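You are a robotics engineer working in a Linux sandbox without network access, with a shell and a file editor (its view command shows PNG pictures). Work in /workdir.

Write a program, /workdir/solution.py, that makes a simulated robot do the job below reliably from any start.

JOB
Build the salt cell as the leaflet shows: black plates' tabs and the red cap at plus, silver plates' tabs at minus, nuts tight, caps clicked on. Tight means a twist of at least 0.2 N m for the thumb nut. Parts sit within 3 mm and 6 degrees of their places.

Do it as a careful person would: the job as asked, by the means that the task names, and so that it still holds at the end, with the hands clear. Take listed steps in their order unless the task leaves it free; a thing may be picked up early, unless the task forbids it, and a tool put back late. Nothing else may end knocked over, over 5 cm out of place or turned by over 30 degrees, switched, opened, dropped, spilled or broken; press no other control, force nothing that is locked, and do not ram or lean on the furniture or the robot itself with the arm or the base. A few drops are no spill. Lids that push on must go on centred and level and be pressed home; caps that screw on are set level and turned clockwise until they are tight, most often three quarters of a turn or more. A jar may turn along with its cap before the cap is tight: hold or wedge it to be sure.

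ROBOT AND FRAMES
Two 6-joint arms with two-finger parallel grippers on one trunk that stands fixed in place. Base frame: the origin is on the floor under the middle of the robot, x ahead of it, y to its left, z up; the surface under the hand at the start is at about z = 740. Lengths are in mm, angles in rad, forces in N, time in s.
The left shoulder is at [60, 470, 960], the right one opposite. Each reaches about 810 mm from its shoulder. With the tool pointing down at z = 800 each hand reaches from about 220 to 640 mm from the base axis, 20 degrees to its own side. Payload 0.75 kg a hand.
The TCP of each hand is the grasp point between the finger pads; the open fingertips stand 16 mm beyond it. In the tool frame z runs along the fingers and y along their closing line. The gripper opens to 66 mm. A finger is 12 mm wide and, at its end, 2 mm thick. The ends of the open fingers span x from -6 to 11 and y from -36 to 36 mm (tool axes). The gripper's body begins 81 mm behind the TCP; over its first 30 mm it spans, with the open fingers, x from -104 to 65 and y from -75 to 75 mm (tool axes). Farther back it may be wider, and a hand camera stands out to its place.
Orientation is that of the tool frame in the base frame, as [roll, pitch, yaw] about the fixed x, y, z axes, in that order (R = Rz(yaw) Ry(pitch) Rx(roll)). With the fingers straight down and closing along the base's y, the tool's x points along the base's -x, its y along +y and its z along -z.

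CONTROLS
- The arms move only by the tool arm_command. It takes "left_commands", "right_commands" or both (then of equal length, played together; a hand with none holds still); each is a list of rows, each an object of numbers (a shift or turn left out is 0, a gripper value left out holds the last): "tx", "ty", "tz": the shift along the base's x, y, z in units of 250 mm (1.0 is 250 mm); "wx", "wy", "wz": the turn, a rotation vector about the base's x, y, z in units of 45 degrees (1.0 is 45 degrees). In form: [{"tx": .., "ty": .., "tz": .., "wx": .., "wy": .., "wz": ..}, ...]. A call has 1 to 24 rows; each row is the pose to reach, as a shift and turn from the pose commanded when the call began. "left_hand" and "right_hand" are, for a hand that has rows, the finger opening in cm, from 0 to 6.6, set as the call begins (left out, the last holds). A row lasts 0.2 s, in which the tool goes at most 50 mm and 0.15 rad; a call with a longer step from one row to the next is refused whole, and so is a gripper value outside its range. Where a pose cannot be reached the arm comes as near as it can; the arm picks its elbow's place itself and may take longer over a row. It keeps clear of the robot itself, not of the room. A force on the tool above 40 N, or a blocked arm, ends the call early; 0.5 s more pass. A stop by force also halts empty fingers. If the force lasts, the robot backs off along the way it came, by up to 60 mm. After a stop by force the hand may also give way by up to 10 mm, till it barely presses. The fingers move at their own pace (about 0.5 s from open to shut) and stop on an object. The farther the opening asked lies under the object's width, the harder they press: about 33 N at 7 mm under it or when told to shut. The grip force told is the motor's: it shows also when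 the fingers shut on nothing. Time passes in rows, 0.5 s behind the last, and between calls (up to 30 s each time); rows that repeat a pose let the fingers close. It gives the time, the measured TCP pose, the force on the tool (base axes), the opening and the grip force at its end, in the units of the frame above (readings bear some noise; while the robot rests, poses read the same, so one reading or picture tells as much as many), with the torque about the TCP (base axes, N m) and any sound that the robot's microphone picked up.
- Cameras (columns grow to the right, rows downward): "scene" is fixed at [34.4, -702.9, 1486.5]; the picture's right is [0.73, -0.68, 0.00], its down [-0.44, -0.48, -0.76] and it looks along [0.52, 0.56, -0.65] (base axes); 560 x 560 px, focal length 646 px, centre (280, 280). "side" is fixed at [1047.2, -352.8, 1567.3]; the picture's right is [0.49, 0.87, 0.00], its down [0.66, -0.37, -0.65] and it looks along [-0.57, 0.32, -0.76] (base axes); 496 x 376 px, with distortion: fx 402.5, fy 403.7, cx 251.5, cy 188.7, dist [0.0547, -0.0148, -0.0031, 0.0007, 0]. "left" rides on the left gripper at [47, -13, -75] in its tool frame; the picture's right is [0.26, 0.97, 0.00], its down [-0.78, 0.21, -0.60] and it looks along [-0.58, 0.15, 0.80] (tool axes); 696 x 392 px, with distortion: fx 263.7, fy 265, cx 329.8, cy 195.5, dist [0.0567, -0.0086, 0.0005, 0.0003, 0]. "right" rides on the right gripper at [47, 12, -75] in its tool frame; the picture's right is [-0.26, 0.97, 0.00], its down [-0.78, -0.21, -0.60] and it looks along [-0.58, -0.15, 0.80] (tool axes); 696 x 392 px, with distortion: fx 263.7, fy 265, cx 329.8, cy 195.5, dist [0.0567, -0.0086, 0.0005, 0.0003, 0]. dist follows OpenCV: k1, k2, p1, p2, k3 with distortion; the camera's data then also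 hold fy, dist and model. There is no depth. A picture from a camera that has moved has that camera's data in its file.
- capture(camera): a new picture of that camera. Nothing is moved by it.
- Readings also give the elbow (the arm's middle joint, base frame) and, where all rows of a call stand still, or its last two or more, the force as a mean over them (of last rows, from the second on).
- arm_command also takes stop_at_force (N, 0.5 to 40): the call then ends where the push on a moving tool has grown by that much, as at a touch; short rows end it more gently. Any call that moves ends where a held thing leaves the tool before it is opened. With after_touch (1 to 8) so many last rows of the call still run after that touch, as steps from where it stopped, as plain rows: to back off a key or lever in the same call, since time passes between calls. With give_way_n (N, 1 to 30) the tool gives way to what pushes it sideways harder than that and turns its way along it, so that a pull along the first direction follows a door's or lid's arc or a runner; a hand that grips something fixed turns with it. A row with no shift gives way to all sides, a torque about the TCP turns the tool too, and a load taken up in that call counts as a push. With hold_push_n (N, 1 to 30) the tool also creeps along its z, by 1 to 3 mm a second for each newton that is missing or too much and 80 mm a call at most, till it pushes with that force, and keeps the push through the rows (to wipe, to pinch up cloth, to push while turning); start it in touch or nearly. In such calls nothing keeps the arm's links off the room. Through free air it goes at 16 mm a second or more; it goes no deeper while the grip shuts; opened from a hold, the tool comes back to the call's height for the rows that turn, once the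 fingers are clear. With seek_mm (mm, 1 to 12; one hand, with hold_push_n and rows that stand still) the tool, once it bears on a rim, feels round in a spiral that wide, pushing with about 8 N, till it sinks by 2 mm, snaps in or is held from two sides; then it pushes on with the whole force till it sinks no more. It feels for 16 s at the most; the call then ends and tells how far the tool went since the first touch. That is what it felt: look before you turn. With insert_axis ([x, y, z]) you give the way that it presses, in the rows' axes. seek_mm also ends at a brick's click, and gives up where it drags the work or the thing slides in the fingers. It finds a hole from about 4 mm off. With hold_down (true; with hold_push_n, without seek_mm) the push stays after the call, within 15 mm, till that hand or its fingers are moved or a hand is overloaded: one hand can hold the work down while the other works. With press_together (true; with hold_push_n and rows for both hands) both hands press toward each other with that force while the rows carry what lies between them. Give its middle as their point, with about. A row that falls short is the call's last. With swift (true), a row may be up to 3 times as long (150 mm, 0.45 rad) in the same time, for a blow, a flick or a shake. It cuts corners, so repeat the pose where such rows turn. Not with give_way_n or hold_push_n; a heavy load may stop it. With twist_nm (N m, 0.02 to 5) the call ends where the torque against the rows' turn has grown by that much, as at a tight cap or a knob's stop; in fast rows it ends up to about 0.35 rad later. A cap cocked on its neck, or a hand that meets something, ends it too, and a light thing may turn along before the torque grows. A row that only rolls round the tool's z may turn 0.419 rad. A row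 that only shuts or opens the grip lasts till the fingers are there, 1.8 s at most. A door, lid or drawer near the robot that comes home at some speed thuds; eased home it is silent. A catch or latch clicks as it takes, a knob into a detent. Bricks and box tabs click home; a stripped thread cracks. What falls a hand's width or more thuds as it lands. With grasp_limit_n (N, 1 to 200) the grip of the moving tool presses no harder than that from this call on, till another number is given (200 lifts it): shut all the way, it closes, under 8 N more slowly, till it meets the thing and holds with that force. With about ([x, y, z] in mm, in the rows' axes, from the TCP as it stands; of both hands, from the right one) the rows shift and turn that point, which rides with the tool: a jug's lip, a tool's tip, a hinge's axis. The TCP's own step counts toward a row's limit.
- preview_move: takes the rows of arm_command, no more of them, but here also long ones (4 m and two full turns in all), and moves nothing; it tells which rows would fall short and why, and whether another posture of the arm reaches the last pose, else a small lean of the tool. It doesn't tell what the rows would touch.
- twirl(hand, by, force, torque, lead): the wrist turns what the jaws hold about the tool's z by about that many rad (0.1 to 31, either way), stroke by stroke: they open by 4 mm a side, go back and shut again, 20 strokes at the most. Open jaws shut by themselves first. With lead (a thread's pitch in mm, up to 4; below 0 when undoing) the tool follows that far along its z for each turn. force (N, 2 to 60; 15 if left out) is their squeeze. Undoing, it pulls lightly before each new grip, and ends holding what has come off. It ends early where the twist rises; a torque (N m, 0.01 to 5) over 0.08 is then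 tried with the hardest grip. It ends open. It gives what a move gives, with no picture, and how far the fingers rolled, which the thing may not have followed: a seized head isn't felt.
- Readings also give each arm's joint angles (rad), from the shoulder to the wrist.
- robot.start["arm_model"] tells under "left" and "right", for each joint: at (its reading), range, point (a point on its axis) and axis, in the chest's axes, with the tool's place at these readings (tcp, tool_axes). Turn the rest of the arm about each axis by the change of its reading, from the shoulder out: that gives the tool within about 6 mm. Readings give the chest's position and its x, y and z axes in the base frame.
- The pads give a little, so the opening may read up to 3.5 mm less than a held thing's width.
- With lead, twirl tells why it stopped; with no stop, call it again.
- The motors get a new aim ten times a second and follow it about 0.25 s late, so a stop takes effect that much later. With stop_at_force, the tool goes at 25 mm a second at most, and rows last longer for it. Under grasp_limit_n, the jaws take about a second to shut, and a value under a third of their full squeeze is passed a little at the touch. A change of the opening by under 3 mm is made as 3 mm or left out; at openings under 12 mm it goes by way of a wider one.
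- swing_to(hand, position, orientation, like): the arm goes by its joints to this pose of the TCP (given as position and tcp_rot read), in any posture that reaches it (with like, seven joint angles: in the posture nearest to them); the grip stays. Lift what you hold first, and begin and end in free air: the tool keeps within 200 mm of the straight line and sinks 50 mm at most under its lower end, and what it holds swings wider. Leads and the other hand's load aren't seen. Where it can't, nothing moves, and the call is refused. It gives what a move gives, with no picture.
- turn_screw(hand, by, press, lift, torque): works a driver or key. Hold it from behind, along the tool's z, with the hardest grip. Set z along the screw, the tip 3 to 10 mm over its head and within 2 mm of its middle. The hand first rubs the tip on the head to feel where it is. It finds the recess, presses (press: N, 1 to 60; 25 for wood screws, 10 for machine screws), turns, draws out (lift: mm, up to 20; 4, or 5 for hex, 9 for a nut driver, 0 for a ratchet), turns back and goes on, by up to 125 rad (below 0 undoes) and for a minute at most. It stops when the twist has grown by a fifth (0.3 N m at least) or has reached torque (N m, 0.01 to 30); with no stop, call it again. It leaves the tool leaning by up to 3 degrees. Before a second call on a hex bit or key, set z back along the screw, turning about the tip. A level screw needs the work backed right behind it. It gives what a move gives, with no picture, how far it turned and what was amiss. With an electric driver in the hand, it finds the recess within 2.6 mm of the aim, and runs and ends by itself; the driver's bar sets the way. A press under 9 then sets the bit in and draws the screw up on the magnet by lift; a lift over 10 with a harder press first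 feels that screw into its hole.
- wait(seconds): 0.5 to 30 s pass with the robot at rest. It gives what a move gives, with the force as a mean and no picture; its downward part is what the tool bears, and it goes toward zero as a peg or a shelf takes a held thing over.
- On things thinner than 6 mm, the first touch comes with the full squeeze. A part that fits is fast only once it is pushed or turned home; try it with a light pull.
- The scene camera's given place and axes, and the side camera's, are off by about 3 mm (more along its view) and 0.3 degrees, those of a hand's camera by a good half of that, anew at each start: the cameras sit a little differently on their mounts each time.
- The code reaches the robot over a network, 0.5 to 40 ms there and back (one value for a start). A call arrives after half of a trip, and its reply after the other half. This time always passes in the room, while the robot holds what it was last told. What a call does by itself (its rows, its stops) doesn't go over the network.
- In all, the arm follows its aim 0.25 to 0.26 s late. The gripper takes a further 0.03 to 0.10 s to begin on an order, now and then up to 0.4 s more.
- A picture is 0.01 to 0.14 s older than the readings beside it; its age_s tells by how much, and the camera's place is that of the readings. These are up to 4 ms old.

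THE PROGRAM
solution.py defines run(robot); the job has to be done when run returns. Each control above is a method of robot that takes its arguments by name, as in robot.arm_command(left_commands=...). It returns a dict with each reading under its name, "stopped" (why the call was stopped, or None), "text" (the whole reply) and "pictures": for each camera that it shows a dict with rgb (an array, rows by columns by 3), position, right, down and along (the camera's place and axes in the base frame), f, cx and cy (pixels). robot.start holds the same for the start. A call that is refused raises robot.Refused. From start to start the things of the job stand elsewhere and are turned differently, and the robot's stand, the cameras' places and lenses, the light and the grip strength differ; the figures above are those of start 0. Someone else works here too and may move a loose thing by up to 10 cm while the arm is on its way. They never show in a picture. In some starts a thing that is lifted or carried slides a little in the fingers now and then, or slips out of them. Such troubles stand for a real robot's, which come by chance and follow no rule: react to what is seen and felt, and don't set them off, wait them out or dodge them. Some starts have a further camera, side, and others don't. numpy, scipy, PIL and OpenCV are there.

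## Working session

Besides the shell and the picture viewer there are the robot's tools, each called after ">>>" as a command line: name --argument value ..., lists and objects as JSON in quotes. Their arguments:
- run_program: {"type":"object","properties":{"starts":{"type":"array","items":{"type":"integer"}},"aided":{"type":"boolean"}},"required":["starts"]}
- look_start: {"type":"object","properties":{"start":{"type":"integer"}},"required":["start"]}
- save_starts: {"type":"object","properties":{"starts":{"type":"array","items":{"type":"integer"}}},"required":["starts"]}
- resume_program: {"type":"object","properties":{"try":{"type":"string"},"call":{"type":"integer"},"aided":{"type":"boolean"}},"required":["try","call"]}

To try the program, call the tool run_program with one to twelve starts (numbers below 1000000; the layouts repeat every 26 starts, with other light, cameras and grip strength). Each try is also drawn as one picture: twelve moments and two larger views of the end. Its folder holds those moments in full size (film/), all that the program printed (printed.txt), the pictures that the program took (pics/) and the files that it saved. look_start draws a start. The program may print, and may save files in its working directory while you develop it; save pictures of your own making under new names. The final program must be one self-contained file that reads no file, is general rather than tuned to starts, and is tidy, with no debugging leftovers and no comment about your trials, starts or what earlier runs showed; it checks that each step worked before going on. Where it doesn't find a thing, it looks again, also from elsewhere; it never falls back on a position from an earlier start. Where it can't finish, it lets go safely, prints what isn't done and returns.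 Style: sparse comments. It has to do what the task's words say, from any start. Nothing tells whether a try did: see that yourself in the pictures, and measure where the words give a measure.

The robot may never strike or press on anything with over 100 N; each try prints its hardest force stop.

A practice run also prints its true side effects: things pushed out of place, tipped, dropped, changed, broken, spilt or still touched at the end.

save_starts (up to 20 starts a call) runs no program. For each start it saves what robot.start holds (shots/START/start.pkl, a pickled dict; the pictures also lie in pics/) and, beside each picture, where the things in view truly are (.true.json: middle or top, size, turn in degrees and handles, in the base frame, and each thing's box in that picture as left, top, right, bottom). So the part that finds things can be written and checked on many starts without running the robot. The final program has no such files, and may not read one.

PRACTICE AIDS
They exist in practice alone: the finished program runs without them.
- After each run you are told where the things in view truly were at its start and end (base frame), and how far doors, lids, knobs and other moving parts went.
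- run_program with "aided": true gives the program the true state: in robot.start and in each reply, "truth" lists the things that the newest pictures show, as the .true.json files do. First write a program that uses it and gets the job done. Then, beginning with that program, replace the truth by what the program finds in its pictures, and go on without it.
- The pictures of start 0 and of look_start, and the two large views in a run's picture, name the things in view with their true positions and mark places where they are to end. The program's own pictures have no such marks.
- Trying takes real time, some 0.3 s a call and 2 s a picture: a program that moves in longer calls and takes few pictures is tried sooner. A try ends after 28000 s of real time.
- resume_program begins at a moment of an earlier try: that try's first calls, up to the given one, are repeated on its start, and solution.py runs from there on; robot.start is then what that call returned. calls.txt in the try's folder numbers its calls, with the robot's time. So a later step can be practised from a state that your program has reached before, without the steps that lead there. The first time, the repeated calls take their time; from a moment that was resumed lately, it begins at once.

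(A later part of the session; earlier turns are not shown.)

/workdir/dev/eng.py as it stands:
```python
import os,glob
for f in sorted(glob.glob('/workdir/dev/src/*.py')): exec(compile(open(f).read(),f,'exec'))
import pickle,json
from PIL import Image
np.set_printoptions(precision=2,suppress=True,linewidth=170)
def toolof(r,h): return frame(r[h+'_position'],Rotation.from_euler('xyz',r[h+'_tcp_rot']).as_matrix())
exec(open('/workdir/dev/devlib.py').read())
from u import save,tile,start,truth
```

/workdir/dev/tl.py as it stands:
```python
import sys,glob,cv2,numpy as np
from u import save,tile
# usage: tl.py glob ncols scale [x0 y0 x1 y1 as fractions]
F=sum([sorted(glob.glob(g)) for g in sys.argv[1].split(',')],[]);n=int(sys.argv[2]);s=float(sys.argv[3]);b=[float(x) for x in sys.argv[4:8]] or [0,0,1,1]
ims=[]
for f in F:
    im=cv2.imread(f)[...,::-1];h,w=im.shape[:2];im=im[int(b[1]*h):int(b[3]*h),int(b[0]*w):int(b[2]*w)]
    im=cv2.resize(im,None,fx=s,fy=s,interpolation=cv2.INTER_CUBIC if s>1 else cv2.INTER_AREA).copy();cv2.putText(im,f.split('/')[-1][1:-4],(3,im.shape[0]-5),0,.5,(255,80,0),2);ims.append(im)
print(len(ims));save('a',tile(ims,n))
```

```bash
cd /workdir/dev; cat src/h_task.py src/i_build.py
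```

```text
# ---------------------------------------------------------------- handling parts

FAIR = 5  # for a leg that costs less than this, no better one is sought
SMALL = ('ring', 'nut', 'red cap', 'black cap')
Relay = namedtuple('Relay', 'cost part place', defaults=[None] * 2)
Choice = namedtuple('Choice', 'cost what')


class Fitter(Scout):
    """Picks parts up and puts them down."""

    def __init__(self, robot):
        super().__init__(robot)
        self.site = []  # the room that is kept free around the bar while plates are passed on

    def pick(self, leg):
        hand, part, facts = leg.hand, leg.part, PARTS[leg.part.kind]

        def over(height):
            return shifted(part.pose @ leg.turn @ inv(leg.seat), height * UP)

        self.engage(hand)
        hand.travel(over(HOVER), facts.opening)
        for _ in range(3):
            view = hand.look()
            if part.match < 0.5:
                raise Lost(part, 'is not where it was')
            if 'cap' in part.kind and faces_wrong_way(view, part):
                self.world.put(part, part.pose @ flip(part.kind), lying(part.kind, 2, 4))
                raise Trouble(f'the {part.kind} lies the other way round')
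            if norm(twist_between(hand.pose, over(HOVER))[:2]) < 6:
                break
            hand.go(over(HOVER))
        hand.move([hand.solve(over(height)) for height in (22, 14, 9, 5, 1)], touch=True)
        short = (hand.pose - over(0))[2, 3]
        if short > 1.7:
            hand.move([hand.solve(over(1.5 - min(short, 6)))], touch=True)
        LOG('down', round(short, 1), twist_between(over(0), hand.pose)[:3])
        hand.grip(0)
        if abs(hand.opening - facts.width) > 4:
            hand.grip(facts.opening)
            hand.go(over(HOVER))
            raise Lost(part, 'was missed')
        seat = inv(hand.pose) @ part.pose @ leg.turn
        R = rot_of(np.cross(seat[:3, 0], leg.seat[:3, 0])) @ seat[:3, :3]
        spot = carry(inv(leg.seat), [0, 0, 12])
        spot[0] = 0
        self.world.put(part, hand.pose @ frame(carry(seat, spot) * [1, 0, 1] - R @ spot, R),
                       spread(1, np.multiply(1.5, facts.play)), hand)
        hand.go(shifted(hand.pose, HOVER * UP), step=16)

    def release(self, hand, rest, doubt, carrier=None):
        part = hand.load
        hand.grip(PARTS[part.kind].opening)
        self.world.put(part, rest, doubt, carrier)

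    def set_down(self, leg):
        hand, part = leg.hand, leg.part

        def over(height):
            return shifted(leg.berth @ inv(part.seat), height * UP)

        hand.travel(over(HOVER))
        hand.look()
        hand.move([hand.solve(over(height)) for height in (22, 14, 9, 5, 2)], touch=True)
        slip = twist_between(leg.berth, part.pose) * [1, 1, 0, 0, 0, 1]
        self.release(hand, twisted(leg.berth, slip), lying(part.kind, 2.0, 2.0))
        hand.go(shifted(hand.pose, HOVER * UP), step=16)
        hand.look()

    def shift(self, part, place, spare=()):
        berths = [place @ turn for turn in twins(part.kind, place)]
        leg = Errand(part.kind, berths, spare=spare).leg(self.hands, part)
        if leg.cost < np.inf:
            self.pick(leg)
            self.set_down(leg)
        return leg.cost < np.inf

    def obstacles(self, *but):
        return [thing for thing in self.world.things + self.site if thing not in but]

    def clear_away(self, part):
        """Moves a part to a free place nearby."""
        places = free_places([self.nearest(part.place)], part, self.obstacles(part))
        if not any(self.shift(part, place) for place in places[:8]):
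            self.drag(part)

    def drag(self, part):
        """Sets one fingertip into the hole of a part that is beyond a pinch, and draws it nearer."""
        hand = self.engage(self.nearest(part.place))
        tips = np.array([(x, side * 34.1, 16) for x in FINGER_TIP[:2, 0] for side in SIDES])
        holes = [(x, y, 0) for x, y, _ in part.solids[0].holes] or [part.high * UP / 2]
        hole = min(holes, key=lambda hole: norm(carry(part.pose, hole) - hand.shoulder))
        top = carry(part.pose, part.corners)[:, 2].max()
        rim, obstacles = shell(*zip(part.low, part.high), 8), [thing for thing in self.obstacles(part) if thing.kind != 'rack']

        def over(R, height, by=0):
            hook = carry(part.pose, hole) * [1, 1, 0] + top * UP
            return frame(hook + by + height * UP - R @ tips[np.argmin(tips @ R[2])], R)

        def drawn(by):
            """A long part swings about its far end."""
            if len(holes) == 1:
                return shifted(part.pose, by)
            hook, pivot = carry(part.pose, np.outer([1, -1.3], hole))
            return frame(hook + by, rot_z(heading(hook + by - pivot) - heading(hook - pivot))) @ shifted(part.pose, -hook)

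        turns = [pointing(heading(part.place - hand.shoulder) + aside * DEG, tilt * DEG, roll * DEG)
                 for aside, tilt, roll in product(range(-30, 36, 5), range(32, 60, 3), range(10, 360, 20))]
        starts = Approach(hand, [over(R, -2) for R in turns], 66, 20, [part])
        for index in np.argsort(starts.costs)[:600]:
            starts.settle(index)
        ways = [50 * rot_z(a * DEG)[0] for a in range(0, 360, 15)] if len(holes) == 1 else np.outer((-22, 22), part.pose[:3, 0])
        best = Choice(np.inf, None)
        for way in ways:
            gain = norm(part.place - hand.shoulder) - norm(part.place + way - hand.shoulder)
            gaps = [clearance(obstacles, carry(drawn(way * share), rim)).min() for share in (0, 0.5, 1)]
            if (gain > 5 or gaps[0] < 10) and gaps[1] > min(gaps[0], 9) and gaps[2] > 9:
                for index in np.argsort(np.where(starts.settled, starts.costs, np.inf))[:10]:
                    later = Approach(hand, [over(turns[index], -2, way * k / 4) for k in (1, 2, 3, 4)], 66, 20, [part])
                    cost = starts.settle(index) + max(map(later.settle, range(4))) - gain / 10 - min(gaps[2], 40) / 10
                    best = min(best, Choice(cost, (turns[index], way)), key=cost_of)
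        if best.cost == np.inf:
            raise Trouble(f'a {part.kind} is out of reach')
        R, way = best.what
        LOG('drag', way, best.cost, hand.solve(over(R, 0)), hand.room([over(R, -2, way * k) for k in (0, .5, 1)], 66, spare=[part]))
        hand.travel(over(R, 20), 66)
        hand.look()
        if part.match < 0.5:
            raise Lost(part, 'is not where it was')
        hand.move([hand.solve(over(R, height)) for height in (14, 9, 5, 2, -1, -4)], touch=True)
        hand.move([hand.solve(over(R, -4, way * share)) for share in np.linspace(0, 1, 12)[1:]], touch=True)
        moved = (hand.pose - over(R, 0))[:3, 3] * [1, 1, 0]
        hand.go(shifted(hand.pose, 22 * UP), step=8)
        self.world.put(part, drawn(moved), lying(part.kind, 4, 5))
        hand.look()
        LOG('dragged', moved, part.match)
        if part.match < 0.5:
            raise Lost(part, 'did not come along')

    def relay(self, errand, part):
        """The best place to set a part down on its way. A plate, hard to pinch on the table, is laid on the bar."""
        small = [thing for kind in SMALL for thing in self.world.loose(kind)] * ('plate' in part.kind)
        spare = small + self.need('bar') if 'plate' in part.kind else []
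        if 'plate' in part.kind:
            bar = spare[-1]
            places = [bar.pose @ turn for turn in twins('bar', bar.pose) if bar.place[2] < TABLE + 5]
            places += free_places(self.hands, part, self.obstacles(*spare, *self.site), small)
            places = [shifted(place, bar.high * UP) for place in places]
        else:
            hands = [self.nearest(errand.berths[0][:3, 3]), self.nearest(part.place)]
            places = free_places(hands, part, self.obstacles(part))
        found = []
        for place in places:
            cost = errand.leg(self.hands, part, place, spare).cost + len(in_the_way(place, small))
            if cost < np.inf:
                berths = [place @ turn for turn in twins(part.kind, place)]
                cost += Errand(part.kind, berths, spare=spare).leg(self.hands, part).cost
            if cost < np.inf:
                found.append(Relay(cost + 4 * ('plate' in part.kind and not self.bar_under(place)), part, place))
                if len(found) > 7 or found[-1].cost < FAIR:
                    break
        return min(found, key=cost_of, default=Relay(np.inf))

    def bar_under(self, place):
        bar, = self.world.loose('bar')
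        return norm(bar.place + bar.high * UP - place[:3, 3]) < 8 and abs(bar.pose[:3, 0] @ place[:3, 0]) > 0.99

    def pass_on(self, part, place):
        bar = self.world.loose('bar') * ('plate' in part.kind)
        if bar:
            self.site = [Thing('site', place)]
            for other in in_the_way(place, [thing for kind in SMALL for thing in self.world.loose(kind)]):
                self.clear_away(other)
            if not self.bar_under(place) and not self.shift(bar[0], shifted(place, -bar[0].high * UP)):
                raise Trouble('the bar cannot be laid under the plate')
            place = shifted(place, (bar[0].place - place[:3, 3]) * [1, 1, 0])
        if not self.shift(part, place, bar):
            raise Trouble(f'the {part.kind} cannot be passed on')

    def fetch(self, errand):
        """Gets a part into a grip that suits the errand, by way of the table if need be."""
        for number in range(4):
            parts = sorted(self.need(errand.kind), key=lambda part: norm(part.place - self.hands[0].shoulder))
            direct, relay = Leg(np.inf), Relay(np.inf)
            for part in parts:
                if direct.cost > FAIR:
                    direct = min(direct, errand.leg(self.hands, part), key=cost_of)
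            for part in parts:
                if direct.cost > FAIR and relay.cost == np.inf:
                    relay = self.relay(errand, part)
            if direct.cost < relay.cost + 2 + 5 * number:
                self.pick(direct)
                return direct
            if relay.cost < np.inf:
                self.pass_on(relay.part, relay.place)
            else:
                self.drag(parts[0])
        raise Trouble(f'no way was found to take a {errand.kind}')

    def put_aside(self, hand):
        part = hand.load
        for place in free_places([hand], part, self.obstacles(part)):
            berths = [place @ turn for turn in twins(part.kind, place)]
            ending = Approach(hand, [berth @ inv(part.seat) for berth in berths], PARTS[part.kind].opening, HOVER, [part])
            best = ending.costs.argmin()
            if ending.settle(best) < 12:
                return self.set_down(Leg(0, hand, part, berth=berths[best]))
        raise Trouble(f'there is no place for the {part.kind}')

    def recover(self, trouble):
        """Empties the hand and looks for what has gone astray."""
        if isinstance(trouble, Lost) and trouble.part in self.world.things:
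            self.world.things.remove(trouble.part)
            self.interest = np.exp(-norm(SPOTS - trouble.part.place, axis=1) / 90)
            self.patience[:] = 1
            self.search([trouble.part.kind], 12)
        elif self.active.load:
            self.put_aside(self.active)

    def persist(self, action, *arguments):
        """Does something, and begins it anew after a trouble."""
        trouble = None
        for _ in range(8):
            try:
                if trouble:
                    self.recover(trouble)
                return action(*arguments)
            except Trouble as new:
                LOG('TROUBLE', new)
                trouble = new
        raise trouble


# ---------------------------------------------------------------- the job

NOSE = 2 * DEG  # a plate comes down with its near hole first
STACK_TOP = BOSS_TOP + 50
NUT_TURNS, PITCH = 5.5, 1.0
TIGHT = 0.2
LOOSE_FITS = RACKED + ('ring',)
BEHIND = box('wood', (0, 300), (-100, 145), (-20, 20))


def steps():
    """The leaflet's steps: each part's kind and its place in the cell's frame."""
    layers, level = [], BOSS_TOP
    for kind in ('black plate', 'silver plate') * 2:
        layers += [(kind, (0, 0, level))] + [('ring', (0, side * ROD_Y, level + 2)) for side in (1, -1)]
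        level += 10
    layers += [('black plate', (0, 0, level)), ('bar', (0, 0, level + 2))]
    layers += [('nut', (0, side * ROD_Y, STACK_TOP)) for side in (1, -1)]
    return layers + [('red cap', (POST_X, POST_Y, HEAD_TOP)), ('black cap', (-POST_X, POST_Y, HEAD_TOP))]


class Builder(Fitter):
    def errand(self, kind, place, top):
        cell = self.world.cell
        berths = [cell.pose @ frame(place) @ turn for turn in twins(kind, frame())]
        below = [thing for thing in self.world.things if thing.carrier is cell and thing.kind in LOOSE_FITS]
        return Errand(kind, berths, top - place[2] + 25, below * (kind in LOOSE_FITS), exact=True)

    def thread(self, leg, berth, top):
        """Pokes at the tips till the held part's holes take them. Gives the tool's pose for a height over the tips."""
        hand, part, cell = leg.hand, leg.part, self.world.cell
        holes = np.array([(x, y, 0) for x, y, _ in part.solids[0].holes] or [0 * UP])
        tips = carry(berth, holes) * [1, 1, 0] + top * UP
        aside = np.zeros(3)

        def over(height, nose=0.0):
            lean = frame(holes[0], rot_x(nose * (len(holes) > 1))) @ frame(-holes[0])
            return cell.pose @ shifted(berth, aside + (top - berth[2, 3] + height) * UP) @ lean @ inv(part.seat)

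        def offsets():
            return carry(inv(cell.pose) @ part.pose, holes) - tips

        hand.travel(over(22, NOSE))
        hand.look()
        for attempt in range(16):
            if attempt % 4 == 0:
                hand.go(over(10, NOSE), step=13)
                hand.look()
            hand.move([hand.solve(over(height, NOSE)) for height in (11, 7, 4, 1, -2, -5, -8)[attempt % 4 == 0:]], touch=True)
            felt = offsets()
            self.world.blur(cell, lying('cell', 0.3, 0.1))
            hand.look()
            seen = offsets()
            LOG('poke', attempt, felt.ravel(), seen.ravel(), aside[:2], round(part.match, 2))
            if np.all(seen[:, 2] < [-3.7, -1.8][:len(holes)]) and np.all(norm(seen[:, :2], axis=1) < 3):
                if part.kind not in LOOSE_FITS:
                    return over
                hand.go(over(seen[0, 2] - 9, NOSE), step=4, touch=True)
                LOG('on', offsets().ravel())
                if offsets()[0, 2] < seen[0, 2] - 4.5:
                    aside[:] = 0
                    return over
            aside[:2] -= 0.4 * np.clip(seen[:, :2].mean(0), -3, 3)
            hand.go(over(8, NOSE), step=10)
        raise Trouble(f'the {part.kind} does not go on')

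    def lower(self, hand, over, level):
        for _ in range(3):
            hand.go(over(level - ROD_TOP + 2), step=9, touch=True)
            LOG('low', carry(inv(self.world.cell.pose), hand.load.place))
            if hand.load.place[2] < self.world.cell.place[2] + level + 7:
                break
            hand.look()

    def confirm(self, hand, part):
        """Whether a part shows in its place, from here or from above."""
        for roll in (None, 0, -1.3, 1.3):
            if roll is not None:
                hand.travel(hand.vantage(part.place, roll, 200).pose, 66)
            hand.look()
            LOG('confirm', part.kind, part.sought, round(part.match, 2), part.seat[:3, 3])
            if part.match > 0.55:
                return True
        return False

    def lay(self, kind, place):
        top = POST_TOP if 'cap' in kind else ROD_TOP
        leg = self.fetch(self.errand(kind, place, top))
        hand, part, cell = leg.hand, leg.part, self.world.cell
        berth = inv(cell.pose) @ leg.berth
        try:
            over = self.thread(leg, berth, top)
            if kind in LOOSE_FITS:
                self.lower(hand, over, place[2])
        except Lost:
            if norm(carry(inv(cell.pose), part.place)[:2] - place[:2]) > 5:
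                raise
        clear = shifted(hand.pose, (cell.place[2] + top + 15 - part.place[2]) * UP)
        rest = shifted(berth, {'nut': NUT_TURNS * PITCH, 'red cap': 1, 'black cap': 1}.get(kind, 0) * UP)
        self.release(hand, cell.pose @ rest, spread([0.5, 0.5, 0.4], [0.1, 0.1, 0.4]), cell)
        self.world.blur(cell, lying('cell', 0.3, 0.1))
        hand.go(clear)
        if not self.confirm(hand, part):
            raise Lost(part, 'is not in its place')
        return leg

    def come_down(self, hand, part, seat):
        """Brings the open fingers around a part on the cell."""
        self.engage(hand)
        hand.travel(shifted(part.pose @ inv(seat), 25 * UP), PARTS[part.kind].opening)
        hand.look()
        hand.go(part.pose @ inv(seat), step=7)

    def let_go(self, hand, part):
        hand.follow([hand.q], PARTS[part.kind].opening, pause=2, touch=True)
        hand.go(shifted(hand.pose, 25 * UP))
        self.world.blur(self.world.cell, lying('cell', 0.3, 0.1))
        hand.look()

    def snap_on(self, leg):
        """Grips a cap on its post and pushes straight down, harder each time, till it clicks."""
        hand, cap = leg.hand, leg.part
        self.come_down(hand, cap, leg.seat)
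        hand.grip(0)
        rest, lever, stopped = hand.aim, forward(hand.q)[1][2], None
        for force in range(5, 34, 4):
            if not stopped and 'snap' not in hand.heard:
                stopped = hand.send([rest - force * lever / hand.STIFFNESS] * 3)
                LOG('press', force, FORCE(hand), hand.heard)
        hand.arrive(stopped or hand.send([rest] * 2))
        self.world.blur(cap, spread([0, 0, 1], 0))
        self.let_go(hand, cap)
        LOG('snapped', cap.seat[:3, 3], cap.match)
        if 'snap' not in hand.heard:
            raise Trouble(f'the {cap.kind} has not clicked')

    def sweep(self, nut, hand):
        """The longest arc of tool poses, in the cell's frame, on which a hand can turn a nut clockwise."""
        cell = self.world.cell
        axis, best = cell.pose @ frame((*nut.seat[:2, 3], STACK_TOP + 2)), []
        for grip in grips('nut', TABLE + STACK_TOP):
            poses = [axis @ frame(R=rot_z(-a * DEG)) @ inv(grip.seat) for a in range(0, 540, 3)]
            arc = []
            for pose, gap in zip(poses, hand.room(poses, PARTS['nut'].opening, spare=[nut])):
                if gap < 3 or hand.strain(pose) > 5 or hand.nears_leaflet([pose], 66):
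                    arc = []
                elif arc and abs(hand.solve(pose) - hand.solve(arc[-1])).max() > 0.15:
                    arc = [pose]
                else:
                    arc = arc + [pose]
                if len(best) < len(arc) <= 55:
                    best = arc
        return inv(cell.pose) @ np.reshape(best, (-1, 4, 4))

    def tighten(self, nut):
        """Turns a nut, stroke by stroke, till the twist stays high. The pads then slip over its flats, which spares the thread."""
        cell = self.world.cell
        hand, arc = max(((hand, self.sweep(nut, hand)) for hand in self.hands), key=lambda pair: len(pair[1]))
        if len(arc) < 11:
            raise Trouble('there is no room to turn the nut')
        share, firm = (len(arc) - 1) * 3 / 360, 0
        marks = np.linspace(0, len(arc) - 1, int(len(arc) / 2.5) + 2)
        poses = [twisted(arc[int(k)], k % 1 * twist_between(arc[int(k)], arc[int(np.ceil(k))])) for k in marks]

        def stroke(opening, pieces):
            """Forth with this opening, and back with open fingers. Gives the twist after each piece of the way."""
            path, twists = [hand.solve(cell.pose @ pose) for pose in poses], []
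            for piece in np.array_split(path[1:], pieces):
                hand.follow(piece, opening, pause=0 if twists else 3, touch=True)
                twists.append(-hand.pose[:3, 2] @ hand.reply[hand.side + '_ft_torque'] / abs(hand.pose[2, 2]))
            width = hand.opening
            hand.follow(path[-2::-1], 36, pause=2)
            if width < PARTS['nut'].width - 5:
                self.let_go(hand, nut)
                raise Trouble('the nut is not between the fingers')
            return np.array(twists)

        self.come_down(hand, nut, inv(cell.pose @ arc[0]) @ nut.pose)
        pieces = min(6, len(poses) - 1)
        idle = stroke(36, pieces)
        LOG('idle', idle)
        for number in range(int(2 * NUT_TURNS / share)):
            if nut.seat[2, 3] < STACK_TOP + PITCH or number * share > NUT_TURNS:
                twists = stroke(0, pieces) - idle
                firm = firm + 1 if twists.mean() > 0.6 * TIGHT and twists.max() > 1.3 * TIGHT else 0
                LOG('stroke', number, twists, nut.seat[2, 3].round(1), round(nut.match, 2), TRUTH(self, nut))
            else:
                stroke(0, 1)
            if firm == 2:
                return self.let_go(hand, nut)
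            nut.seat[2, 3] = max(nut.seat[2, 3] - share * PITCH, STACK_TOP - 0.5)
            if number % 3 == 0:
                self.world.blur(nut, spread([0, 0, 0.4], 0))
                self.world.blur(cell, lying('cell', 0.3, 0.1))
                hand.look()
        self.let_go(hand, nut)
        raise Trouble('the nut does not get tight')

    def clear_behind(self):
        """Brings forward the small parts that the stack would hide from the hands."""
        for _ in range(12):
            small = [part for kind in SMALL for part in self.world.loose(kind)]
            hidden = [part for part in small if BEHIND.distance(carry(inv(self.world.cell.pose), part.place)) < 0]
            if hidden:
                self.clear_away(min(hidden, key=lambda part: norm(part.place - self.nearest(part.place).shoulder)))

    def fit(self, kind, place):
        for hand in self.hands:
            hand.heard = ''
        leg = self.persist(self.lay, kind, place)
        if kind == 'nut':
            for nut in [leg.part] + [thing for thing in self.world.things if thing.kind == kind and thing.carrier and thing is not leg.part]:
                self.persist(self.tighten, nut)
        elif 'cap' in kind:
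            self.persist(self.snap_on, leg)

    def withdraw(self):
        """Puts down what is held and takes the hands out of the way."""
        with suppress(Trouble):
            if self.active.load:
                self.put_aside(self.active)
        for hand in self.hands:
            with suppress(Trouble):
                hand.park()


def run(robot):
    builder, left = Builder(robot), steps()
    try:
        builder.persist(builder.survey)
        with suppress(Trouble):
            builder.persist(builder.clear_behind)
        while left:
            builder.fit(*left[0])
            left.pop(0)
    except Trouble as trouble:
        print(f'Stopped, since {trouble}. Not done: ' + ', '.join(kind for kind, _ in left))
    builder.withdraw()
```

```bash
cd /workdir/dev; cat devlib.py devrun.py; cat off.py rg.py; cat nl2.py; ls /workdir/runs | tail -15
```

```text
import pickle, time
np.set_printoptions(precision=2,suppress=True,linewidth=170)
KIND={'anode plate':'black plate','cathode plate':'silver plate','clamp bar':'bar','spacer ring':'ring','thumb nut':'nut'}
def tpose(t):
    y=t['yaw']*DEG;c=np.array(t['centre'],float);c[2]=t['foot_top_z'][0]
    if 'plate' in t['name']:
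        R=rot_z(y+np.pi/2);return frame(c-R[:,1]*10.9,R)
    return frame(c,rot_z(y-np.pi/2))
def draw(v,bodies,s=1.5,box=None):
    im=cv2.resize((v.rgb*np.where(v.free>0,1,.7)[...,None]).astype(np.uint8),None,fx=s,fy=s,interpolation=cv2.INTER_CUBIC)
    pts,px,n,g,m,o=v.model_edges(bodies)
    if len(px):
        off,w=v.picture_edges(px,n,m,np.full(len(px),3.));ok=(w*np.exp(-.5*off**2)).max(1)>.2
        for p,k in zip(px,ok): cv2.circle(im,tuple(np.round((p+.5)*s-.5).astype(int)),1,(0,255,0) if k else (255,0,255),-1)
    if box is not None: im=im[int(box[1]*s):int(box[3]*s),int(box[0]*s):int(box[2]*s)]
    return im
def bodies_of(w): return [(t.solids,t.pose) for t in w.things]
def tw(t): return np.r_[t[:3],t[3:]/DEG]
def LOG(*a): print('   ',*a)
DETS=[]
def DETECT(kind,score,share,pose,odd=0): DETS.append((kind,score,share,pose,odd))
def SCAN(*a): pass
def SNAP(*a): pass

class Spy:
    def __init__(s,rb): s.rb=rb;s.start=rb.start;s.Refused=rb.Refused;s.log=[];s.n=0;s.truth=None
    def arm_command(s,**k):
        r=s.rb.arm_command(**k);s.n+=1;s.last=r
        if r['stopped']: print('  STOP',s.n,r['stopped'])
        for key in r:
            if 'reach' in key or 'sound' in key or 'heard' in key or 'micro' in key: print('  ',s.n,key,r[key])
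        return r
    def capture(s,camera):
        r=s.rb.capture(camera=camera);s.n+=1;s.pic=r['pictures'][camera];s.truth=r.get('truth');return r
    def __getattr__(s,k): return getattr(s.rb,k)
NPIC=[0]
def snap(v,w,tag,s=1.5):
    NPIC[0]+=1
    cv2.imwrite('d%03d_%s.jpg'%(NPIC[0],tag),draw(v,bodies_of(w),s)[...,::-1],[1,92])
SNAP=snap
def raw(rb,cam,tag):
    NPIC[0]+=1;p=rb.capture(camera=cam)['pictures'][cam]
    cv2.imwrite('d%03d_%s.png'%(NPIC[0],tag),np.asarray(p['rgb'])[...,::-1]);return p
def keep(name,w,*more):
    A=[m for m in w.members if isinstance(m,Arm)];R=[a.robot for a in A]
    for a in A: v=a.sample_view;a.lens=(*v.focal,*v.centre,v.lens)
    st=dict(doubt=w.doubt,members=[{k:(getattr(v,'side',getattr(v,'kind',None)) if k=='carrier' else {kk:vv for kk,vv in v.items() if kk not in('truth','pictures')} if k=='reply' else v) for k,v in m.__dict__.items() if k not in('robot','world','camera','solids','sample_view')} for m in w.members],things=[w.members.index(t) for t in w.things],more=more)
    pickle.dump(st,open(name+'.pkl','wb'))
def restore(path,rb):
    st=pickle.load(open(path,'rb'));w=World();w.doubt=st['doubt'];arms={}
    for d in st['members']:
        if 'side' in d:
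            m=Hand.__new__(Hand);m.__dict__.update(d);m.robot,m.world,m.heard=rb,w,'';arms[m.side]=m
        else:
            m=Thing(d['kind'],d['seat']);m.slots=d['slots'];m.carrier=d['carrier']
        w.members.append(m)
    for m in w.members:
        if isinstance(m,Thing):
            m.carrier=arms.get(m.carrier) if m.carrier not in('cell','jig') else [t for t in w.members if getattr(t,'kind','')==m.carrier][-1]
            if m.kind in arms: arms[m.kind].camera=m
    w.things=[w.members[i] for i in st['things']]
    for a in arms.values():
        if a.side+'_joint angles' in rb.start: a.reply=rb.start;a.arrive()
        a.sample_view=View(dict(zip(('f','fy','cx','cy','dist'),a.lens),rgb=np.zeros((392,696,3))),a.camera.pose,a.camera.seat,66) if hasattr(a,'lens') else None
    return w,arms
def resume(path,rb):
    w,arms=restore(path,rb);b=Builder.__new__(Builder);b.robot,b.world,b.hands,b.site=rb,w,[arms['right'],arms['left']],[]
    b.active=b.hands[0];b.chance=np.random.default_rng(0);b.interest=np.ones(len(SPOTS));b.patience=np.ones(len(SPOTS));b.at_work=True;return b
from eng import *
import eng,sys,time
exec(open('/workdir/dev/devrun.py').read())
class RB: start={}
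def load(path): return resume(path,RB())
from off import *
import re
def pics(run): return [f for f in sorted(glob.glob(f'../runs/{run}/pics/*.png'),key=lambda f:int(os.path.basename(f).split('_')[0])) if not os.path.basename(f).startswith('000')]
def pic(f):
    p=json.load(open(f[:-3]+'json'));p['rgb']=np.array(Image.open(f).convert('RGB'));return p
def cases(run,kind='ring'):
    L=open(f'../runs/{run}/log.txt').read().splitlines();P=pics(run);out=[];cur=None
    for l in L:
        m=re.match(r' *(\d+) +\d+ p(\d+) (\w+) (.*)',l);n=int(m[2])
        if m[3]=='PICK':
            cur=None
            k=re.match(r'(\w+) (.*?) \[.*tilt (\d+) (\w+)',m[4])
            if k[2]==kind: cur=dict(side=k[1],tilt=int(k[3]),top=k[4]=='top',pics=[],run=run)
        elif m[3]=='TROUBLE': cur=None
        elif cur and m[3]=='held': cur['first']=n+1;cur['w']=float(m[4].split()[0])
        elif cur and m[3]=='poke':
            if not cur['pics']: out.append(cur)
            cur['pics']=list(range(cur['first'],n+1))
    for c in out: c['files']=[P[i-1] for i in c['pics']]
    return out
def prep(c,b,kind='ring'):
    h=[h for h in b.hands if h.side==c['side']][0]
    g=[g for g in grips(kind,740) if g.tilt==c['tilt'] and g.exact][0]
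    V=[]
    for f in c['files']:
        v=View(pic(f),h.camera.seat,h.camera.seat,c['w']);v.balance(h.white);V.append(v)
    return g.seat,V
def fit1(v,seat,kind='ring',s=2.5):
    basis=np.zeros((2,6,6));basis[1]=np.kron(np.eye(2),seat[:3,:3])@np.sqrt(spread(s,np.multiply(3,PARTS[kind].play)))
    u,left,so,fo=v.fit([(SHAPES[kind],seat)],basis);t=basis[1]@u
    return twisted(seat,t),fo[0]/max(so[0],1),np.sqrt(np.diag(basis[1]@left@basis[1].T))
if __name__=='__main__':
    ims=[]
    for run in ('037_start0','037_start1','037_start2','037_start7'):
        b=load(f'../runs/{run}/cal.pkl')
        for c in cases(run):
            seat,V=prep(c,b);row=[]
            for v in V:
                T,sh,sd=fit1(v,seat);d=carry(inv(seat),T[:3,3]);row.append('%5.1f %4.1f %5.1f (%.2f)'%(*d,sh))
            px=V[0].pixels(carry(seat,[0,0,8])).astype(int)
            ims.append(draw(V[0],[(SHAPES['ring'],fit1(V[0],seat)[0])],2.5,(px[0]-38,px[1]-38,px[0]+38,px[1]+38))[:188,:188])
            print(run[-1],c['pics'][0],c['tilt'],' | '.join(row[:4]))
    save('a',tile(ims,7))
import sys,re,glob,numpy as np
for d in sorted(glob.glob(sys.argv[1])):
    row='';S=None
    for l in open(d+'/log.txt'):
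        if 'confirm nut' in l: row+='\n  N ';S=[];n=0
        elif S is None: continue
        elif ' idle ' in l:
            n+=1
            if n==2: S=None
        elif ' stroke ' in l:
            v=np.array(re.search(r'\[(.*?)\]',l)[1].split(),float)
            if len(S)>=2: u=v-np.median(S[:3],0);row+='%d/%d '%(round(u.mean()*100),round(u.max()*100))
            S.append(v)
        elif 'TROUBLE the nut' in l: row+='X '
    print(d,row)
037_start1
037_start2
037_start7
038_start1
038_start14
038_start19
038_start2
038_start22
038_start25
038_start3
038_start4
038_start5
038_start6
038_start7
038_start8
```

```bash
cd /workdir/runs; grep -n -A45 'PICK.*red cap' 038_start5/log.txt | tail -90 | cut -c1-190
```

```text
194: 756 1488 p155 PICK left red cap [464.   5. 747.] -> [440.  83. 748.] cost 6.3 tilt 20 top
195- 759 1497 p156 mouth red cap 0.17 0.97
196- 760 1499 p156 down 0.2 [0.22 0.03 0.19]
197- 762 1502 p156 held 13.9 [-1.49 -0.    0.   -0.   -0.19 -0.  ]
198: 768 1511 p158 PICK left red cap [440.  81. 748.] -> [577.  17. 797.] cost 2.6 tilt 30 under
199- 770 1514 p159 TROUBLE the red cap is not where it was
200- 772 1519 p160 det red cap 0.52 0.95 [414.  74. 748.]
201: 772 1519 p160 PICK left red cap [414.  74. 748.] -> [577.  16. 798.] cost 5.6 tilt 22 under
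202- 775 1530 p161 mouth red cap 0.65 0.83
203- 777 1533 p161 down 2.2 [-0.95 -0.62 -1.6 ]
204- 779 1536 p161 held 14.4 [ 0.4 -0.  -2.3  0.   0.4  0. ]
205- 785 1544 p164 poke 0 [ 0.99 -0.22 -5.91] [ 0.85 -0.26 -5.95] [0. 0.] 0.93
206- 788 1547 p165 confirm red cap 27 1.0 [ 21.46 120.64  59.33]
207- 793 1557 p166 press 5 [-9.   4.8  9.3] 
208- 794 1558 p166 press 9 [-4.3 -1.7 12.1] 
209- 795 1559 p166 press 13 [-3.1 -1.9 16.7] 
210- 796 1560 p166 press 17 [-0.9 -0.2 18.1] 
211- 797 1562 p166 press 21 [ 6.4 -7.9 20.2] 
212- 798 1563 p166 press 25 [ 10.2 -10.2  21.6] 
213- 799 1564 p166 press 29 [ 7.2 -6.8 26.9] 
214- 800 1565 p166 press 33 [ 13.6 -15.2  30.7] 
215- 804 1569 p167 snapped [ 21.43 120.64  59.11] 1.0
216- 804 1569 p167 TROUBLE the red cap has not clicked
217- 809 1579 p168 press 5 [-3.7 -2.1  8.5] 
218- 810 1581 p168 press 9 [ 0.8 -8.3 10.4] 
219- 811 1582 p168 press 13 [-0.8 -5.1 15.8] 
220- 812 1583 p168 press 17 [ 2.  -5.4 17.2] 
221- 813 1584 p168 press 21 [ 10.6 -13.9  18.3] 
222- 814 1585 p168 press 25 [ 5.2 -4.6 23.8] 
223- 815 1586 p168 press 29 [ 7.7 -8.1 26.7] 
224- 816 1587 p168 press 33 [ 13.4 -14.7  28.3] 
225- 820 1592 p169 snapped [ 21.38 120.61  59.55] 0.9993270390346717
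226- 820 1592 p169 TROUBLE the red cap has not clicked
227- 825 1602 p170 press 5 [-4.9 -1.5  8.3] 
228- 826 1603 p170 press 9 [-4.7  0.  11.3] 
229- 827 1604 p170 press 13 [-3.5  1.4 16.4] 
230- 828 1605 p170 press 17 [ 4.  -5.7 16.2] 
231- 829 1606 p170 press 21 [ 3.1 -5.2 21.4] 
232- 830 1608 p170 press 25 [ 4.9 -6.6 24.8] 
233- 831 1609 p170 press 29 [  9.2 -10.5  28.6] 
234- 832 1610 p170 press 33 [ 9.3 -6.5 30.8] 
235- 836 1614 p171 snapped [ 21.44 120.57  59.59] 1.0
236- 836 1614 p171 TROUBLE the red cap has not clicked
237- 841 1624 p172 press 5 [-0.5 -1.8  7.6] 
238- 842 1626 p172 press 9 [ 3.1 -7.3  7.9] 
239- 843 1627 p172 press 13 [ 2.2 -7.3 14.3] 
240- 844 1628 p172 press 17 [ 5.8 -7.4 15.8] 
241- 845 1629 p172 press 21 [ 5.4 -4.1 20.4] 
242- 846 1630 p172 press 25 [ 10.1 -10.   23.4] 
243- 847 1631 p172 press 29 [11.5 -9.7 25.9] 
244- 848 1632 p172 press 33 [ 13.3 -13.2  30.7] 
245- 852 1636 p173 snapped [ 21.48 120.51  59.6 ] 1.0
246- 852 1636 p173 TROUBLE the red cap has not clicked
```

```bash
cd /workdir/runs; grep -n -B14 -A12 'poke 12' 038_start14/log.txt | cut -c1-170; grep -h -c poke 038_*/log.txt; grep -h TROUBLE 038_*/log.txt | cut -c15- | sort | uniq -c | sort -rn | head -30
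```

```text
62- 149  282 p48 down 1.1 [-0.98  0.81  1.12]
63- 151  285 p48 held 16.6 [-0.82 -0.    0.32  0.   -0.04  0.  ]
64- 157  291 p51 poke 0 [ 0.94  1.04 -0.87] [ 0.47  1.14 -0.64] [0. 0.] 0.7
65- 160  295 p52 poke 1 [ 0.07  0.7  -6.56] [ 0.28  0.78 -3.53] [-0.19 -0.46] 0.69
66- 163  299 p53 poke 2 [-0.4  -0.49 -7.93] [ 1.82  0.77 -3.69] [-0.3  -0.77] 0.36
67- 166  303 p54 poke 3 [ 0.15  0.11 -5.73] [ 5.54  1.47 -6.45] [-1.03 -1.08] 0.36
68- 171  308 p56 poke 4 [1.99 1.65 9.17] [ 3.03 -1.86 10.01] [-2.23 -1.67] 0.3
69- 174  312 p57 poke 5 [0.73 4.32 8.02] [2.   3.22 9.05] [-3.43 -0.92] 0.18
70- 177  316 p58 poke 6 [-2.89 -1.21  3.55] [-4.67 -0.46  4.28] [-4.23 -2.12] 0.29
71- 180  320 p59 poke 7 [ 1.38 -0.65  7.58] [-0.53 -1.68  7.96] [-3.03 -1.94] 0.28
72- 185  325 p61 poke 8 [0.42 0.76 9.7 ] [ 1.94 -1.19  8.92] [-2.82 -1.27] 0.28
73- 188  329 p62 poke 9 [-2.21  0.23  5.24] [-0.71 -0.39  8.19] [-3.59 -0.79] 0.27
74- 191  333 p63 poke 10 [-0.79 -1.08  4.72] [-1.42 -0.31  5.16] [-3.31 -0.63] 0.28
75- 194  336 p64 poke 11 [-0.8   0.55  8.06] [-1.11 -0.6   7.74] [-2.74 -0.51] 0.27
76: 199  342 p66 poke 12 [-1.81  1.26 -2.04] [1.91 1.02 0.84] [-2.3  -0.27] 0.33
77- 202  345 p67 poke 13 [-2.85 -0.01 -9.4 ] [ 0.96  1.78 -5.99] [-3.06 -0.68] 0.24
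78- 203  347 p67 on [ -2.24  -0.14 -16.31]
79- 204  349 p67 low [ 0.55 42.54 58.9 ]
80- 206  351 p68 low [ 0.41 47.86 61.79]
81- 208  353 p69 low [ 0.09 47.43 62.83]
82- 212  355 p71 confirm ring 7 0.0 [-0.   39.98 39.97]
83- 215  363 p72 confirm ring 42 0.17 [ 0.14 40.08 40.05]
84- 217  367 p73 confirm ring 43 0.09 [ 0.11 40.18 40.09]
85- 219  372 p74 confirm ring 43 0.13 [ 0.13 40.11 40.12]
86- 219  372 p74 TROUBLE the ring is not in its place
87- 221  376 p75 det ring 0.91 1.00 [498. -88. 748.]
88- 221  376 p75 PICK right ring [ 430. -200.  740.] -> [ 556. -113.  781.] cost 0.4 tilt 35 top
45
50
33
27
26
89
30
22
34
18
26
21
     28  TROUBLE the nut is not between the fingers
      8  TROUBLE the red cap has not clicked
      8  TROUBLE the black cap is not where it was
      4  TROUBLE the ring does not go on
      3 TROUBLE the ring is not where it was
      3  TROUBLE no ring is to be found
      2  TROUBLE the red cap is not where it was
      1 TROUBLE the ring is not in its place
      1 TROUBLE the black plate slipped out of the fingers
      1  TROUBLE the ring is not in its place
      1  TROUBLE the red cap lies the other way round
      1  TROUBLE the nut is not where it was
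      1  TROUBLE the nut does not get tight
      1  TROUBLE the black cap does not go on
      1  TROUBLE the black cap did not come along
```

```bash
cd /workdir/runs; python ../dev/nl2.py '038_*' | cut -c1-260; grep -n -B3 -A14 'drag ' 038_start6/log.txt | cut -c1-170 | head -60
```

```text
038_start1 
  N 3/14 -12/-4 -2/2 -7/15 -4/4 -2/6 -4/11 -9/7 -3/11 -5/12 -8/10 -5/9 1/9 14/33 17/42 20/38 15/31 18/33 18/25 14/25 15/23 21/31 19/33 22/32 24/33 
  N 0/10 -1/8 2/11 3/16 7/17 1/8 10/17 31/47 X 
038_start14 
  N -3/8 -5/1 21/46 27/49 X 
  N -1/6 0/13 22/39 X 
038_start19 
  N 1/12 12/23 7/20 13/18 2/17 10/15 8/20 12/20 2/6 9/17 0/10 0/8 7/16 26/43 40/49 38/54 
  N 2/8 5/13 4/12 -3/2 0/14 -1/7 1/18 12/41 39/57 X 
038_start2 
  N 3/12 -3/7 -1/6 3/12 40/53 34/56 
  N 0/16 -4/1 30/76 X 
038_start22 
  N -1/1 9/16 25/45 X 
  N 1/6 5/15 9/15 30/46 22/29 
038_start25 
038_start3 
  N -2/7 0/8 1/15 20/51 X 
  N -5/-1 12/21 30/56 30/51 
038_start4 
  N -2/6 -3/5 33/59 36/61 
  N -6/9 5/19 30/51 36/69 
038_start5 
  N 0/21 1/10 15/36 36/62 29/56 29/54 31/45 36/58 
  N -8/0 9/25 38/64 X 
038_start6 
  N 8/15 12/33 2/10 -2/8 5/18 13/27 -1/11 -4/12 10/24 12/26 8/13 12/26 15/30 46/58 35/62 
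  N -5/-1 -1/16 -2/11 -2/8 -7/2 -7/2 23/35 40/58 
038_start7 
  N 2/9 1/6 13/26 47/63 X 
  N 3/20 18/35 37/48 34/70 
038_start8 
  N -2/10 -1/8 2/8 -6/0 17/38 24/45 25/46 
  N -4/0 2/7 5/34 26/37 18/31 22/30 X 
211- 855 1618 p172 press 13 [ 7.1 -0.6 13.8] 
212- 856 1619 p172 press 17 [ 0.5  0.6 16.6] snap
213- 860 1623 p173 snapped [ 20.83 120.6   58.35] 0.9500470029826253
214: 860 1623 p173 drag [-12.94  48.3    0.  ] -6.117003687603466 [-0.97  0.96  1.24  1.33  0.64  0.44] [19.46 22.45 23.48]
215- 863 1639 p174 TROUBLE the black cap is not where it was
216- 865 1643 p175 det black cap 0.52 1.00 [518.  53. 748.]
217: 865 1643 p175 drag [-12.94  48.3    0.  ] -5.791863931296774 [-0.95  0.91  1.4   1.64  0.67  2.23] [12.38 17.46 18.41]
218- 867 1652 p176 TROUBLE the black cap is not where it was
219- 869 1656 p177 det black cap 0.53 0.98 [518.  54. 748.]
220: 869 1656 p177 drag [-12.94  48.3    0.  ] -5.8241465638998475 [-0.95  0.91  1.4   1.63  0.67  2.23] [12.34 17.39 18.41]
221- 871 1665 p178 TROUBLE the black cap is not where it was
222- 873 1669 p179 det black cap 0.52 1.00 [518.  54. 748.]
223: 873 1669 p179 drag [-12.94  48.3    0.  ] -5.828756309012396 [-0.95  0.91  1.4   1.63  0.67  2.23] [12.39 17.44 18.41]
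224- 875 1678 p180 TROUBLE the black cap is not where it was
225- 877 1682 p181 det black cap 0.54 1.00 [518.  53. 748.]
226: 877 1682 p181 drag [-12.94  48.3    0.  ] -5.833828396931727 [-0.95  0.91  1.4   1.63  0.67  2.23] [12.34 17.28 18.41]
227- 879 1691 p182 TROUBLE the black cap is not where it was
228- 881 1695 p183 det black cap 0.56 1.00 [518.  53. 748.]
229: 881 1695 p183 drag [-12.94  48.3    0.  ] -5.843749319028154 [-0.95  0.91  1.4   1.63  0.67  2.23] [12.22 17.09 18.41]
230- 887 1711 p185 dragged [-11.65  47.87  -0.  ] 0.003999455309708101
231- 887 1711 p185 TROUBLE the black cap did not come along
232- 889 1715 p186 det black cap 0.58 1.00 [516.  65. 748.]
233- 889 1715 p186 PICK left black cap [516.  65. 748.] -> [450. 150. 748.] cost 8.2 tilt 22 under
234- 891 1721 p187 mouth black cap -0.55 0.26
235- 892 1723 p187 down -0.2 [-0.09  0.16 -0.25]
236- 894 1726 p187 held 14.4 [-0.4  -0.   -0.05 -0.   -0.15  0.  ]
237- 901 1738 p189 PICK left black cap [450. 150. 748.] -> [578.  71. 798.] cost 2.8 tilt 30 under
238- 904 1747 p190 mouth black cap 0.74 0.89
239- 905 1749 p190 down -0.4 [-0.36  1.31 -0.43]
240- 907 1752 p190 held 14.4 [-0.33 -0.    0.13  0.    0.   -0.  ]
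241- 913 1761 p193 poke 0 [-0.06 -0.07 -8.94] [ 0.21  0.64 -9.92] [0. 0.] 0.56
242- 916 1764 p194 confirm black cap 18 0.91 [-20.85 120.54  59.06]
243- 921 1770 p195 press 5 [-3.   3.6  9.4] 
```

```bash
cd /workdir/dev; python tl.py '../runs/038_start6/d1[78][45]_v.jpg' 2 1; grep -n -B8 -A8 'left red cap\|left black cap' ../runs/038_start1/log.txt | cut -c1-170 | head -70
```

```text
4
296-1556 2539 p199 stroke 84 [0.16 0.18 0.36 0.23 0.06 0.16] 77.5 0.97 -170.0
297-1564 2549 p200 stroke 85 [ 0.14  0.21  0.12  0.11  0.12 -0.02] 76.8 0.97 -170.0
298-1571 2560 p200 stroke 86 [ 0.15  0.25  0.22  0.07 -0.05  0.06] 77.5 0.97 -170.0
299-1578 2570 p200 stroke 87 [0.17 0.23 0.34 0.31 0.02 0.08] 77.5 0.97 -170.0
300-1582 2573 p202 TROUBLE the nut does not get tight
301-1592 2589 p203 idle [-0.05 -0.09 -0.11 -0.1  -0.04 -0.05]
302-1599 2600 p203 stroke 0 [ 0.29  0.33  0.27  0.33 -0.05  0.  ] 76.6 0.88 -171.0
303-1607 2610 p204 stroke 1 [ 0.26  0.22  0.24  0.3  -0.    0.15] 76.9 0.98 -172.0
304:1610 2613 p205 PICK left red cap [426.  74. 747.] -> [621.  61. 797.] cost 2.4 tilt 30 under
305-1613 2621 p206 mouth red cap 0.73 0.76
306-1614 2623 p206 down 1.4 [ 0.34 -0.    1.38]
307-1616 2626 p206 held 14.4 [ 1.48  0.    0.82 -0.    0.26 -0.  ]
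308-1623 2636 p209 poke 0 [ 0.41 -0.18 -8.34] [ 0.28 -0.62 -8.47] [0. 0.] 0.9
309-1626 2638 p210 confirm red cap 23 0.9 [ 21.13 120.28  59.23]
310-1631 2644 p211 press 5 [ 1.6 -0.9  7.9] 
311-1632 2646 p211 press 9 [ 0.7 -1.  11.1] 
312-1633 2647 p211 press 13 [-3.2  1.5 14.8] 
313-1634 2648 p211 press 17 [ 2.1 -0.3 17.5] snap
314-1638 2652 p212 snapped [ 21.04 120.34  58.52] 0.9746294103681502
315-1638 2652 p212 PICK right black cap [471. -53. 748.] -> [ 273. -170.  748.] cost 1.0 tilt 39 top
316-1641 2662 p213 mouth black cap -0.05 0.93
317-1642 2664 p213 down 0.9 [0.51 0.73 0.92]
318-1644 2667 p213 held 14.4 [-1.59 -0.    0.29 -0.   -0.37  0.  ]
319:1651 2680 p215 PICK left black cap [ 274. -170.  748.] -> [580.  61. 798.] cost 3.9 tilt 30 under
320-1655 2691 p216 mouth black cap 0.73 0.86
321-1657 2694 p216 down 8.5 [ 3.5  -4.96  3.91]
322-1659 2697 p216 held 14.0 [ 8.12 -0.    0.26 -0.    1.5   0.  ]
323-1666 2709 p219 poke 0 [ 2.79 -1.11 -0.38] [ 2.5  -1.25 -0.47] [0. 0.] 0.91
324-1669 2713 p220 poke 1 [ 0.83 -1.66 -2.7 ] [ 1.07 -1.6  -2.47] [-1.   0.5] 0.86
325-1672 2717 p221 poke 2 [ 0.27 -0.56 -3.52] [ 0.51 -1.01 -3.32] [-1.43  1.14] 0.85
326-1675 2721 p222 poke 3 [-0.07 -0.19 -2.  ] [ 0.73 -0.63 -1.66] [-1.63  1.55] 0.85
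327-1680 2726 p224 poke 4 [ 0.46 -0.04 -0.86] [ 0.51 -0.34 -1.08] [-1.93  1.8 ] 0.85
--
332-1697 2745 p230 poke 9 [ 0.7   0.26 -0.32] [ 0.63  0.28 -0.29] [-2.69  1.65] 0.85
333-1700 2749 p231 poke 10 [-0.15 -0.06 -0.74] [-0.02 -0.1  -0.5 ] [-2.94  1.53] 0.87
334-1703 2753 p232 poke 11 [-0.05 -0.02 -0.33] [-0.25 -0.05 -0.33] [-2.94  1.58] 0.86
335-1708 2757 p234 poke 12 [-0.18 -0.62 -1.51] [-0.32 -0.79 -1.35] [-2.84  1.59] 0.88
336-1711 2761 p235 poke 13 [-0.34 -0.76 -1.02] [-0.39 -0.64 -1.22] [-2.71  1.91] 0.87
337-1714 2765 p236 poke 14 [-0.16  0.41 -0.34] [ 0.01  0.3  -0.08] [-2.56  2.17] 0.85
338-1717 2769 p237 poke 15 [-0.26 -0.64 -1.2 ] [-0.42 -0.73 -1.26] [-2.56  2.05] 0.85
339-1718 2770 p237 TROUBLE the black cap does not go on
340:1725 2784 p239 PICK left black cap [490.  68. 748.] -> [579.  63. 798.] cost 2.1 tilt 22 under
341-1727 2786 p240 mouth black cap 0.66 0.89
342-1728 2788 p240 down 0.9 [ 0.37 -0.97  0.87]
343-1730 2791 p240 held 14.4 [ 1.62  0.    1.02  0.    0.21 -0.  ]
344-1736 2800 p243 poke 0 [ 0.62  0.15 -7.62] [ 0.51 -0.32 -7.66] [0. 0.] 0.96
345-1739 2803 p244 confirm black cap 27 0.94 [-20.96 120.65  58.94]
346-1744 2809 p245 press 5 [-6.6  7.4 11.3] 
347-1745 2810 p245 press 9 [-0.8 -0.8 12.4] 
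348-1746 2811 p245 press 13 [-0.4  0.1 15.9] snap
```

View /workdir/v/a.png

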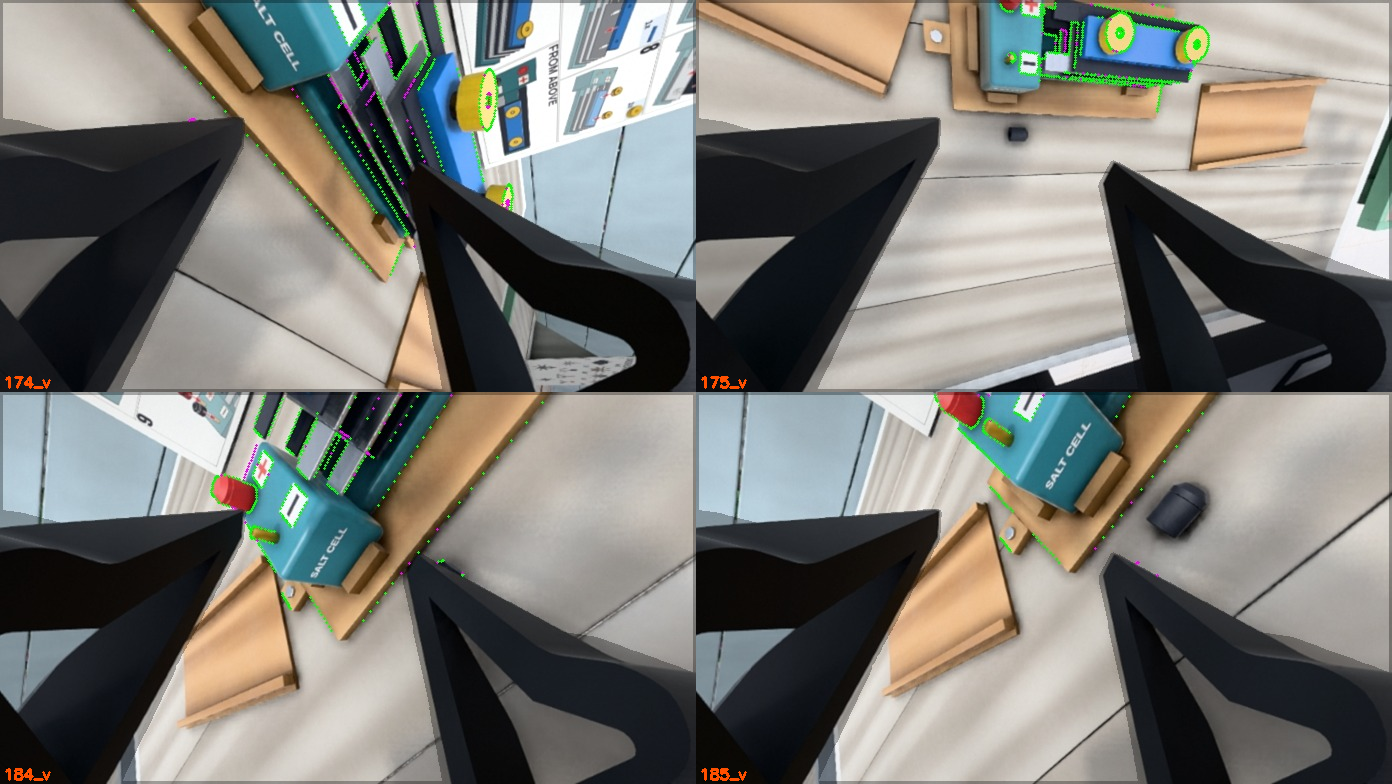

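```bash
cd /workdir/runs; grep -h -i "reach\|body" 03[678]_*/printed.txt | cut -c1-260 | sort | uniq -c | sort -rn | head -20; grep -n "^ *165[4-8]" 038_start1/calls.txt | cut -c1-300; ls 038_start1 | grep -v jpg | head -30; grep -h STOP 038_*/printed.txt | cut -c1-100 | sed 's/STOP [0-9]*//' | sed 's/[0-9.]\+/N/g' | sort | uniq -c
```

```text
      8 347 TROUBLE a ring is out of reach
      1 Stopped, since a ring is out of reach. Not done: ring, black plate, bar, nut, nut, red cap, black cap
      1    1656 left hand out of reach, approached as far as the arm can row 5 (row 5: the arm would meet the robot's body; short by 4.0 mm and 0.0 rad)
1654:1654 2691.4 s arm_command
1655:1655 2691.4 s capture
1656:1656 2693.0 s arm_command
1657:1657 2694.2 s arm_command
1658:1658 2695.5 s arm_command
cal.pkl
calls.txt
film
film.png
log.txt
pics
printed.txt
solution.py
tr1582.pkl
tr1718.pkl
tr866.pkl
      3    stopped in row N (right hand): the force on the tool passed its limit at N N (the readin
     28    stopped in row N (right hand): the held thing left the tool; the commanded pose is now th
      1    stopped in row N (right hand): the held thing left the tool; the commanded pose is now the
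```

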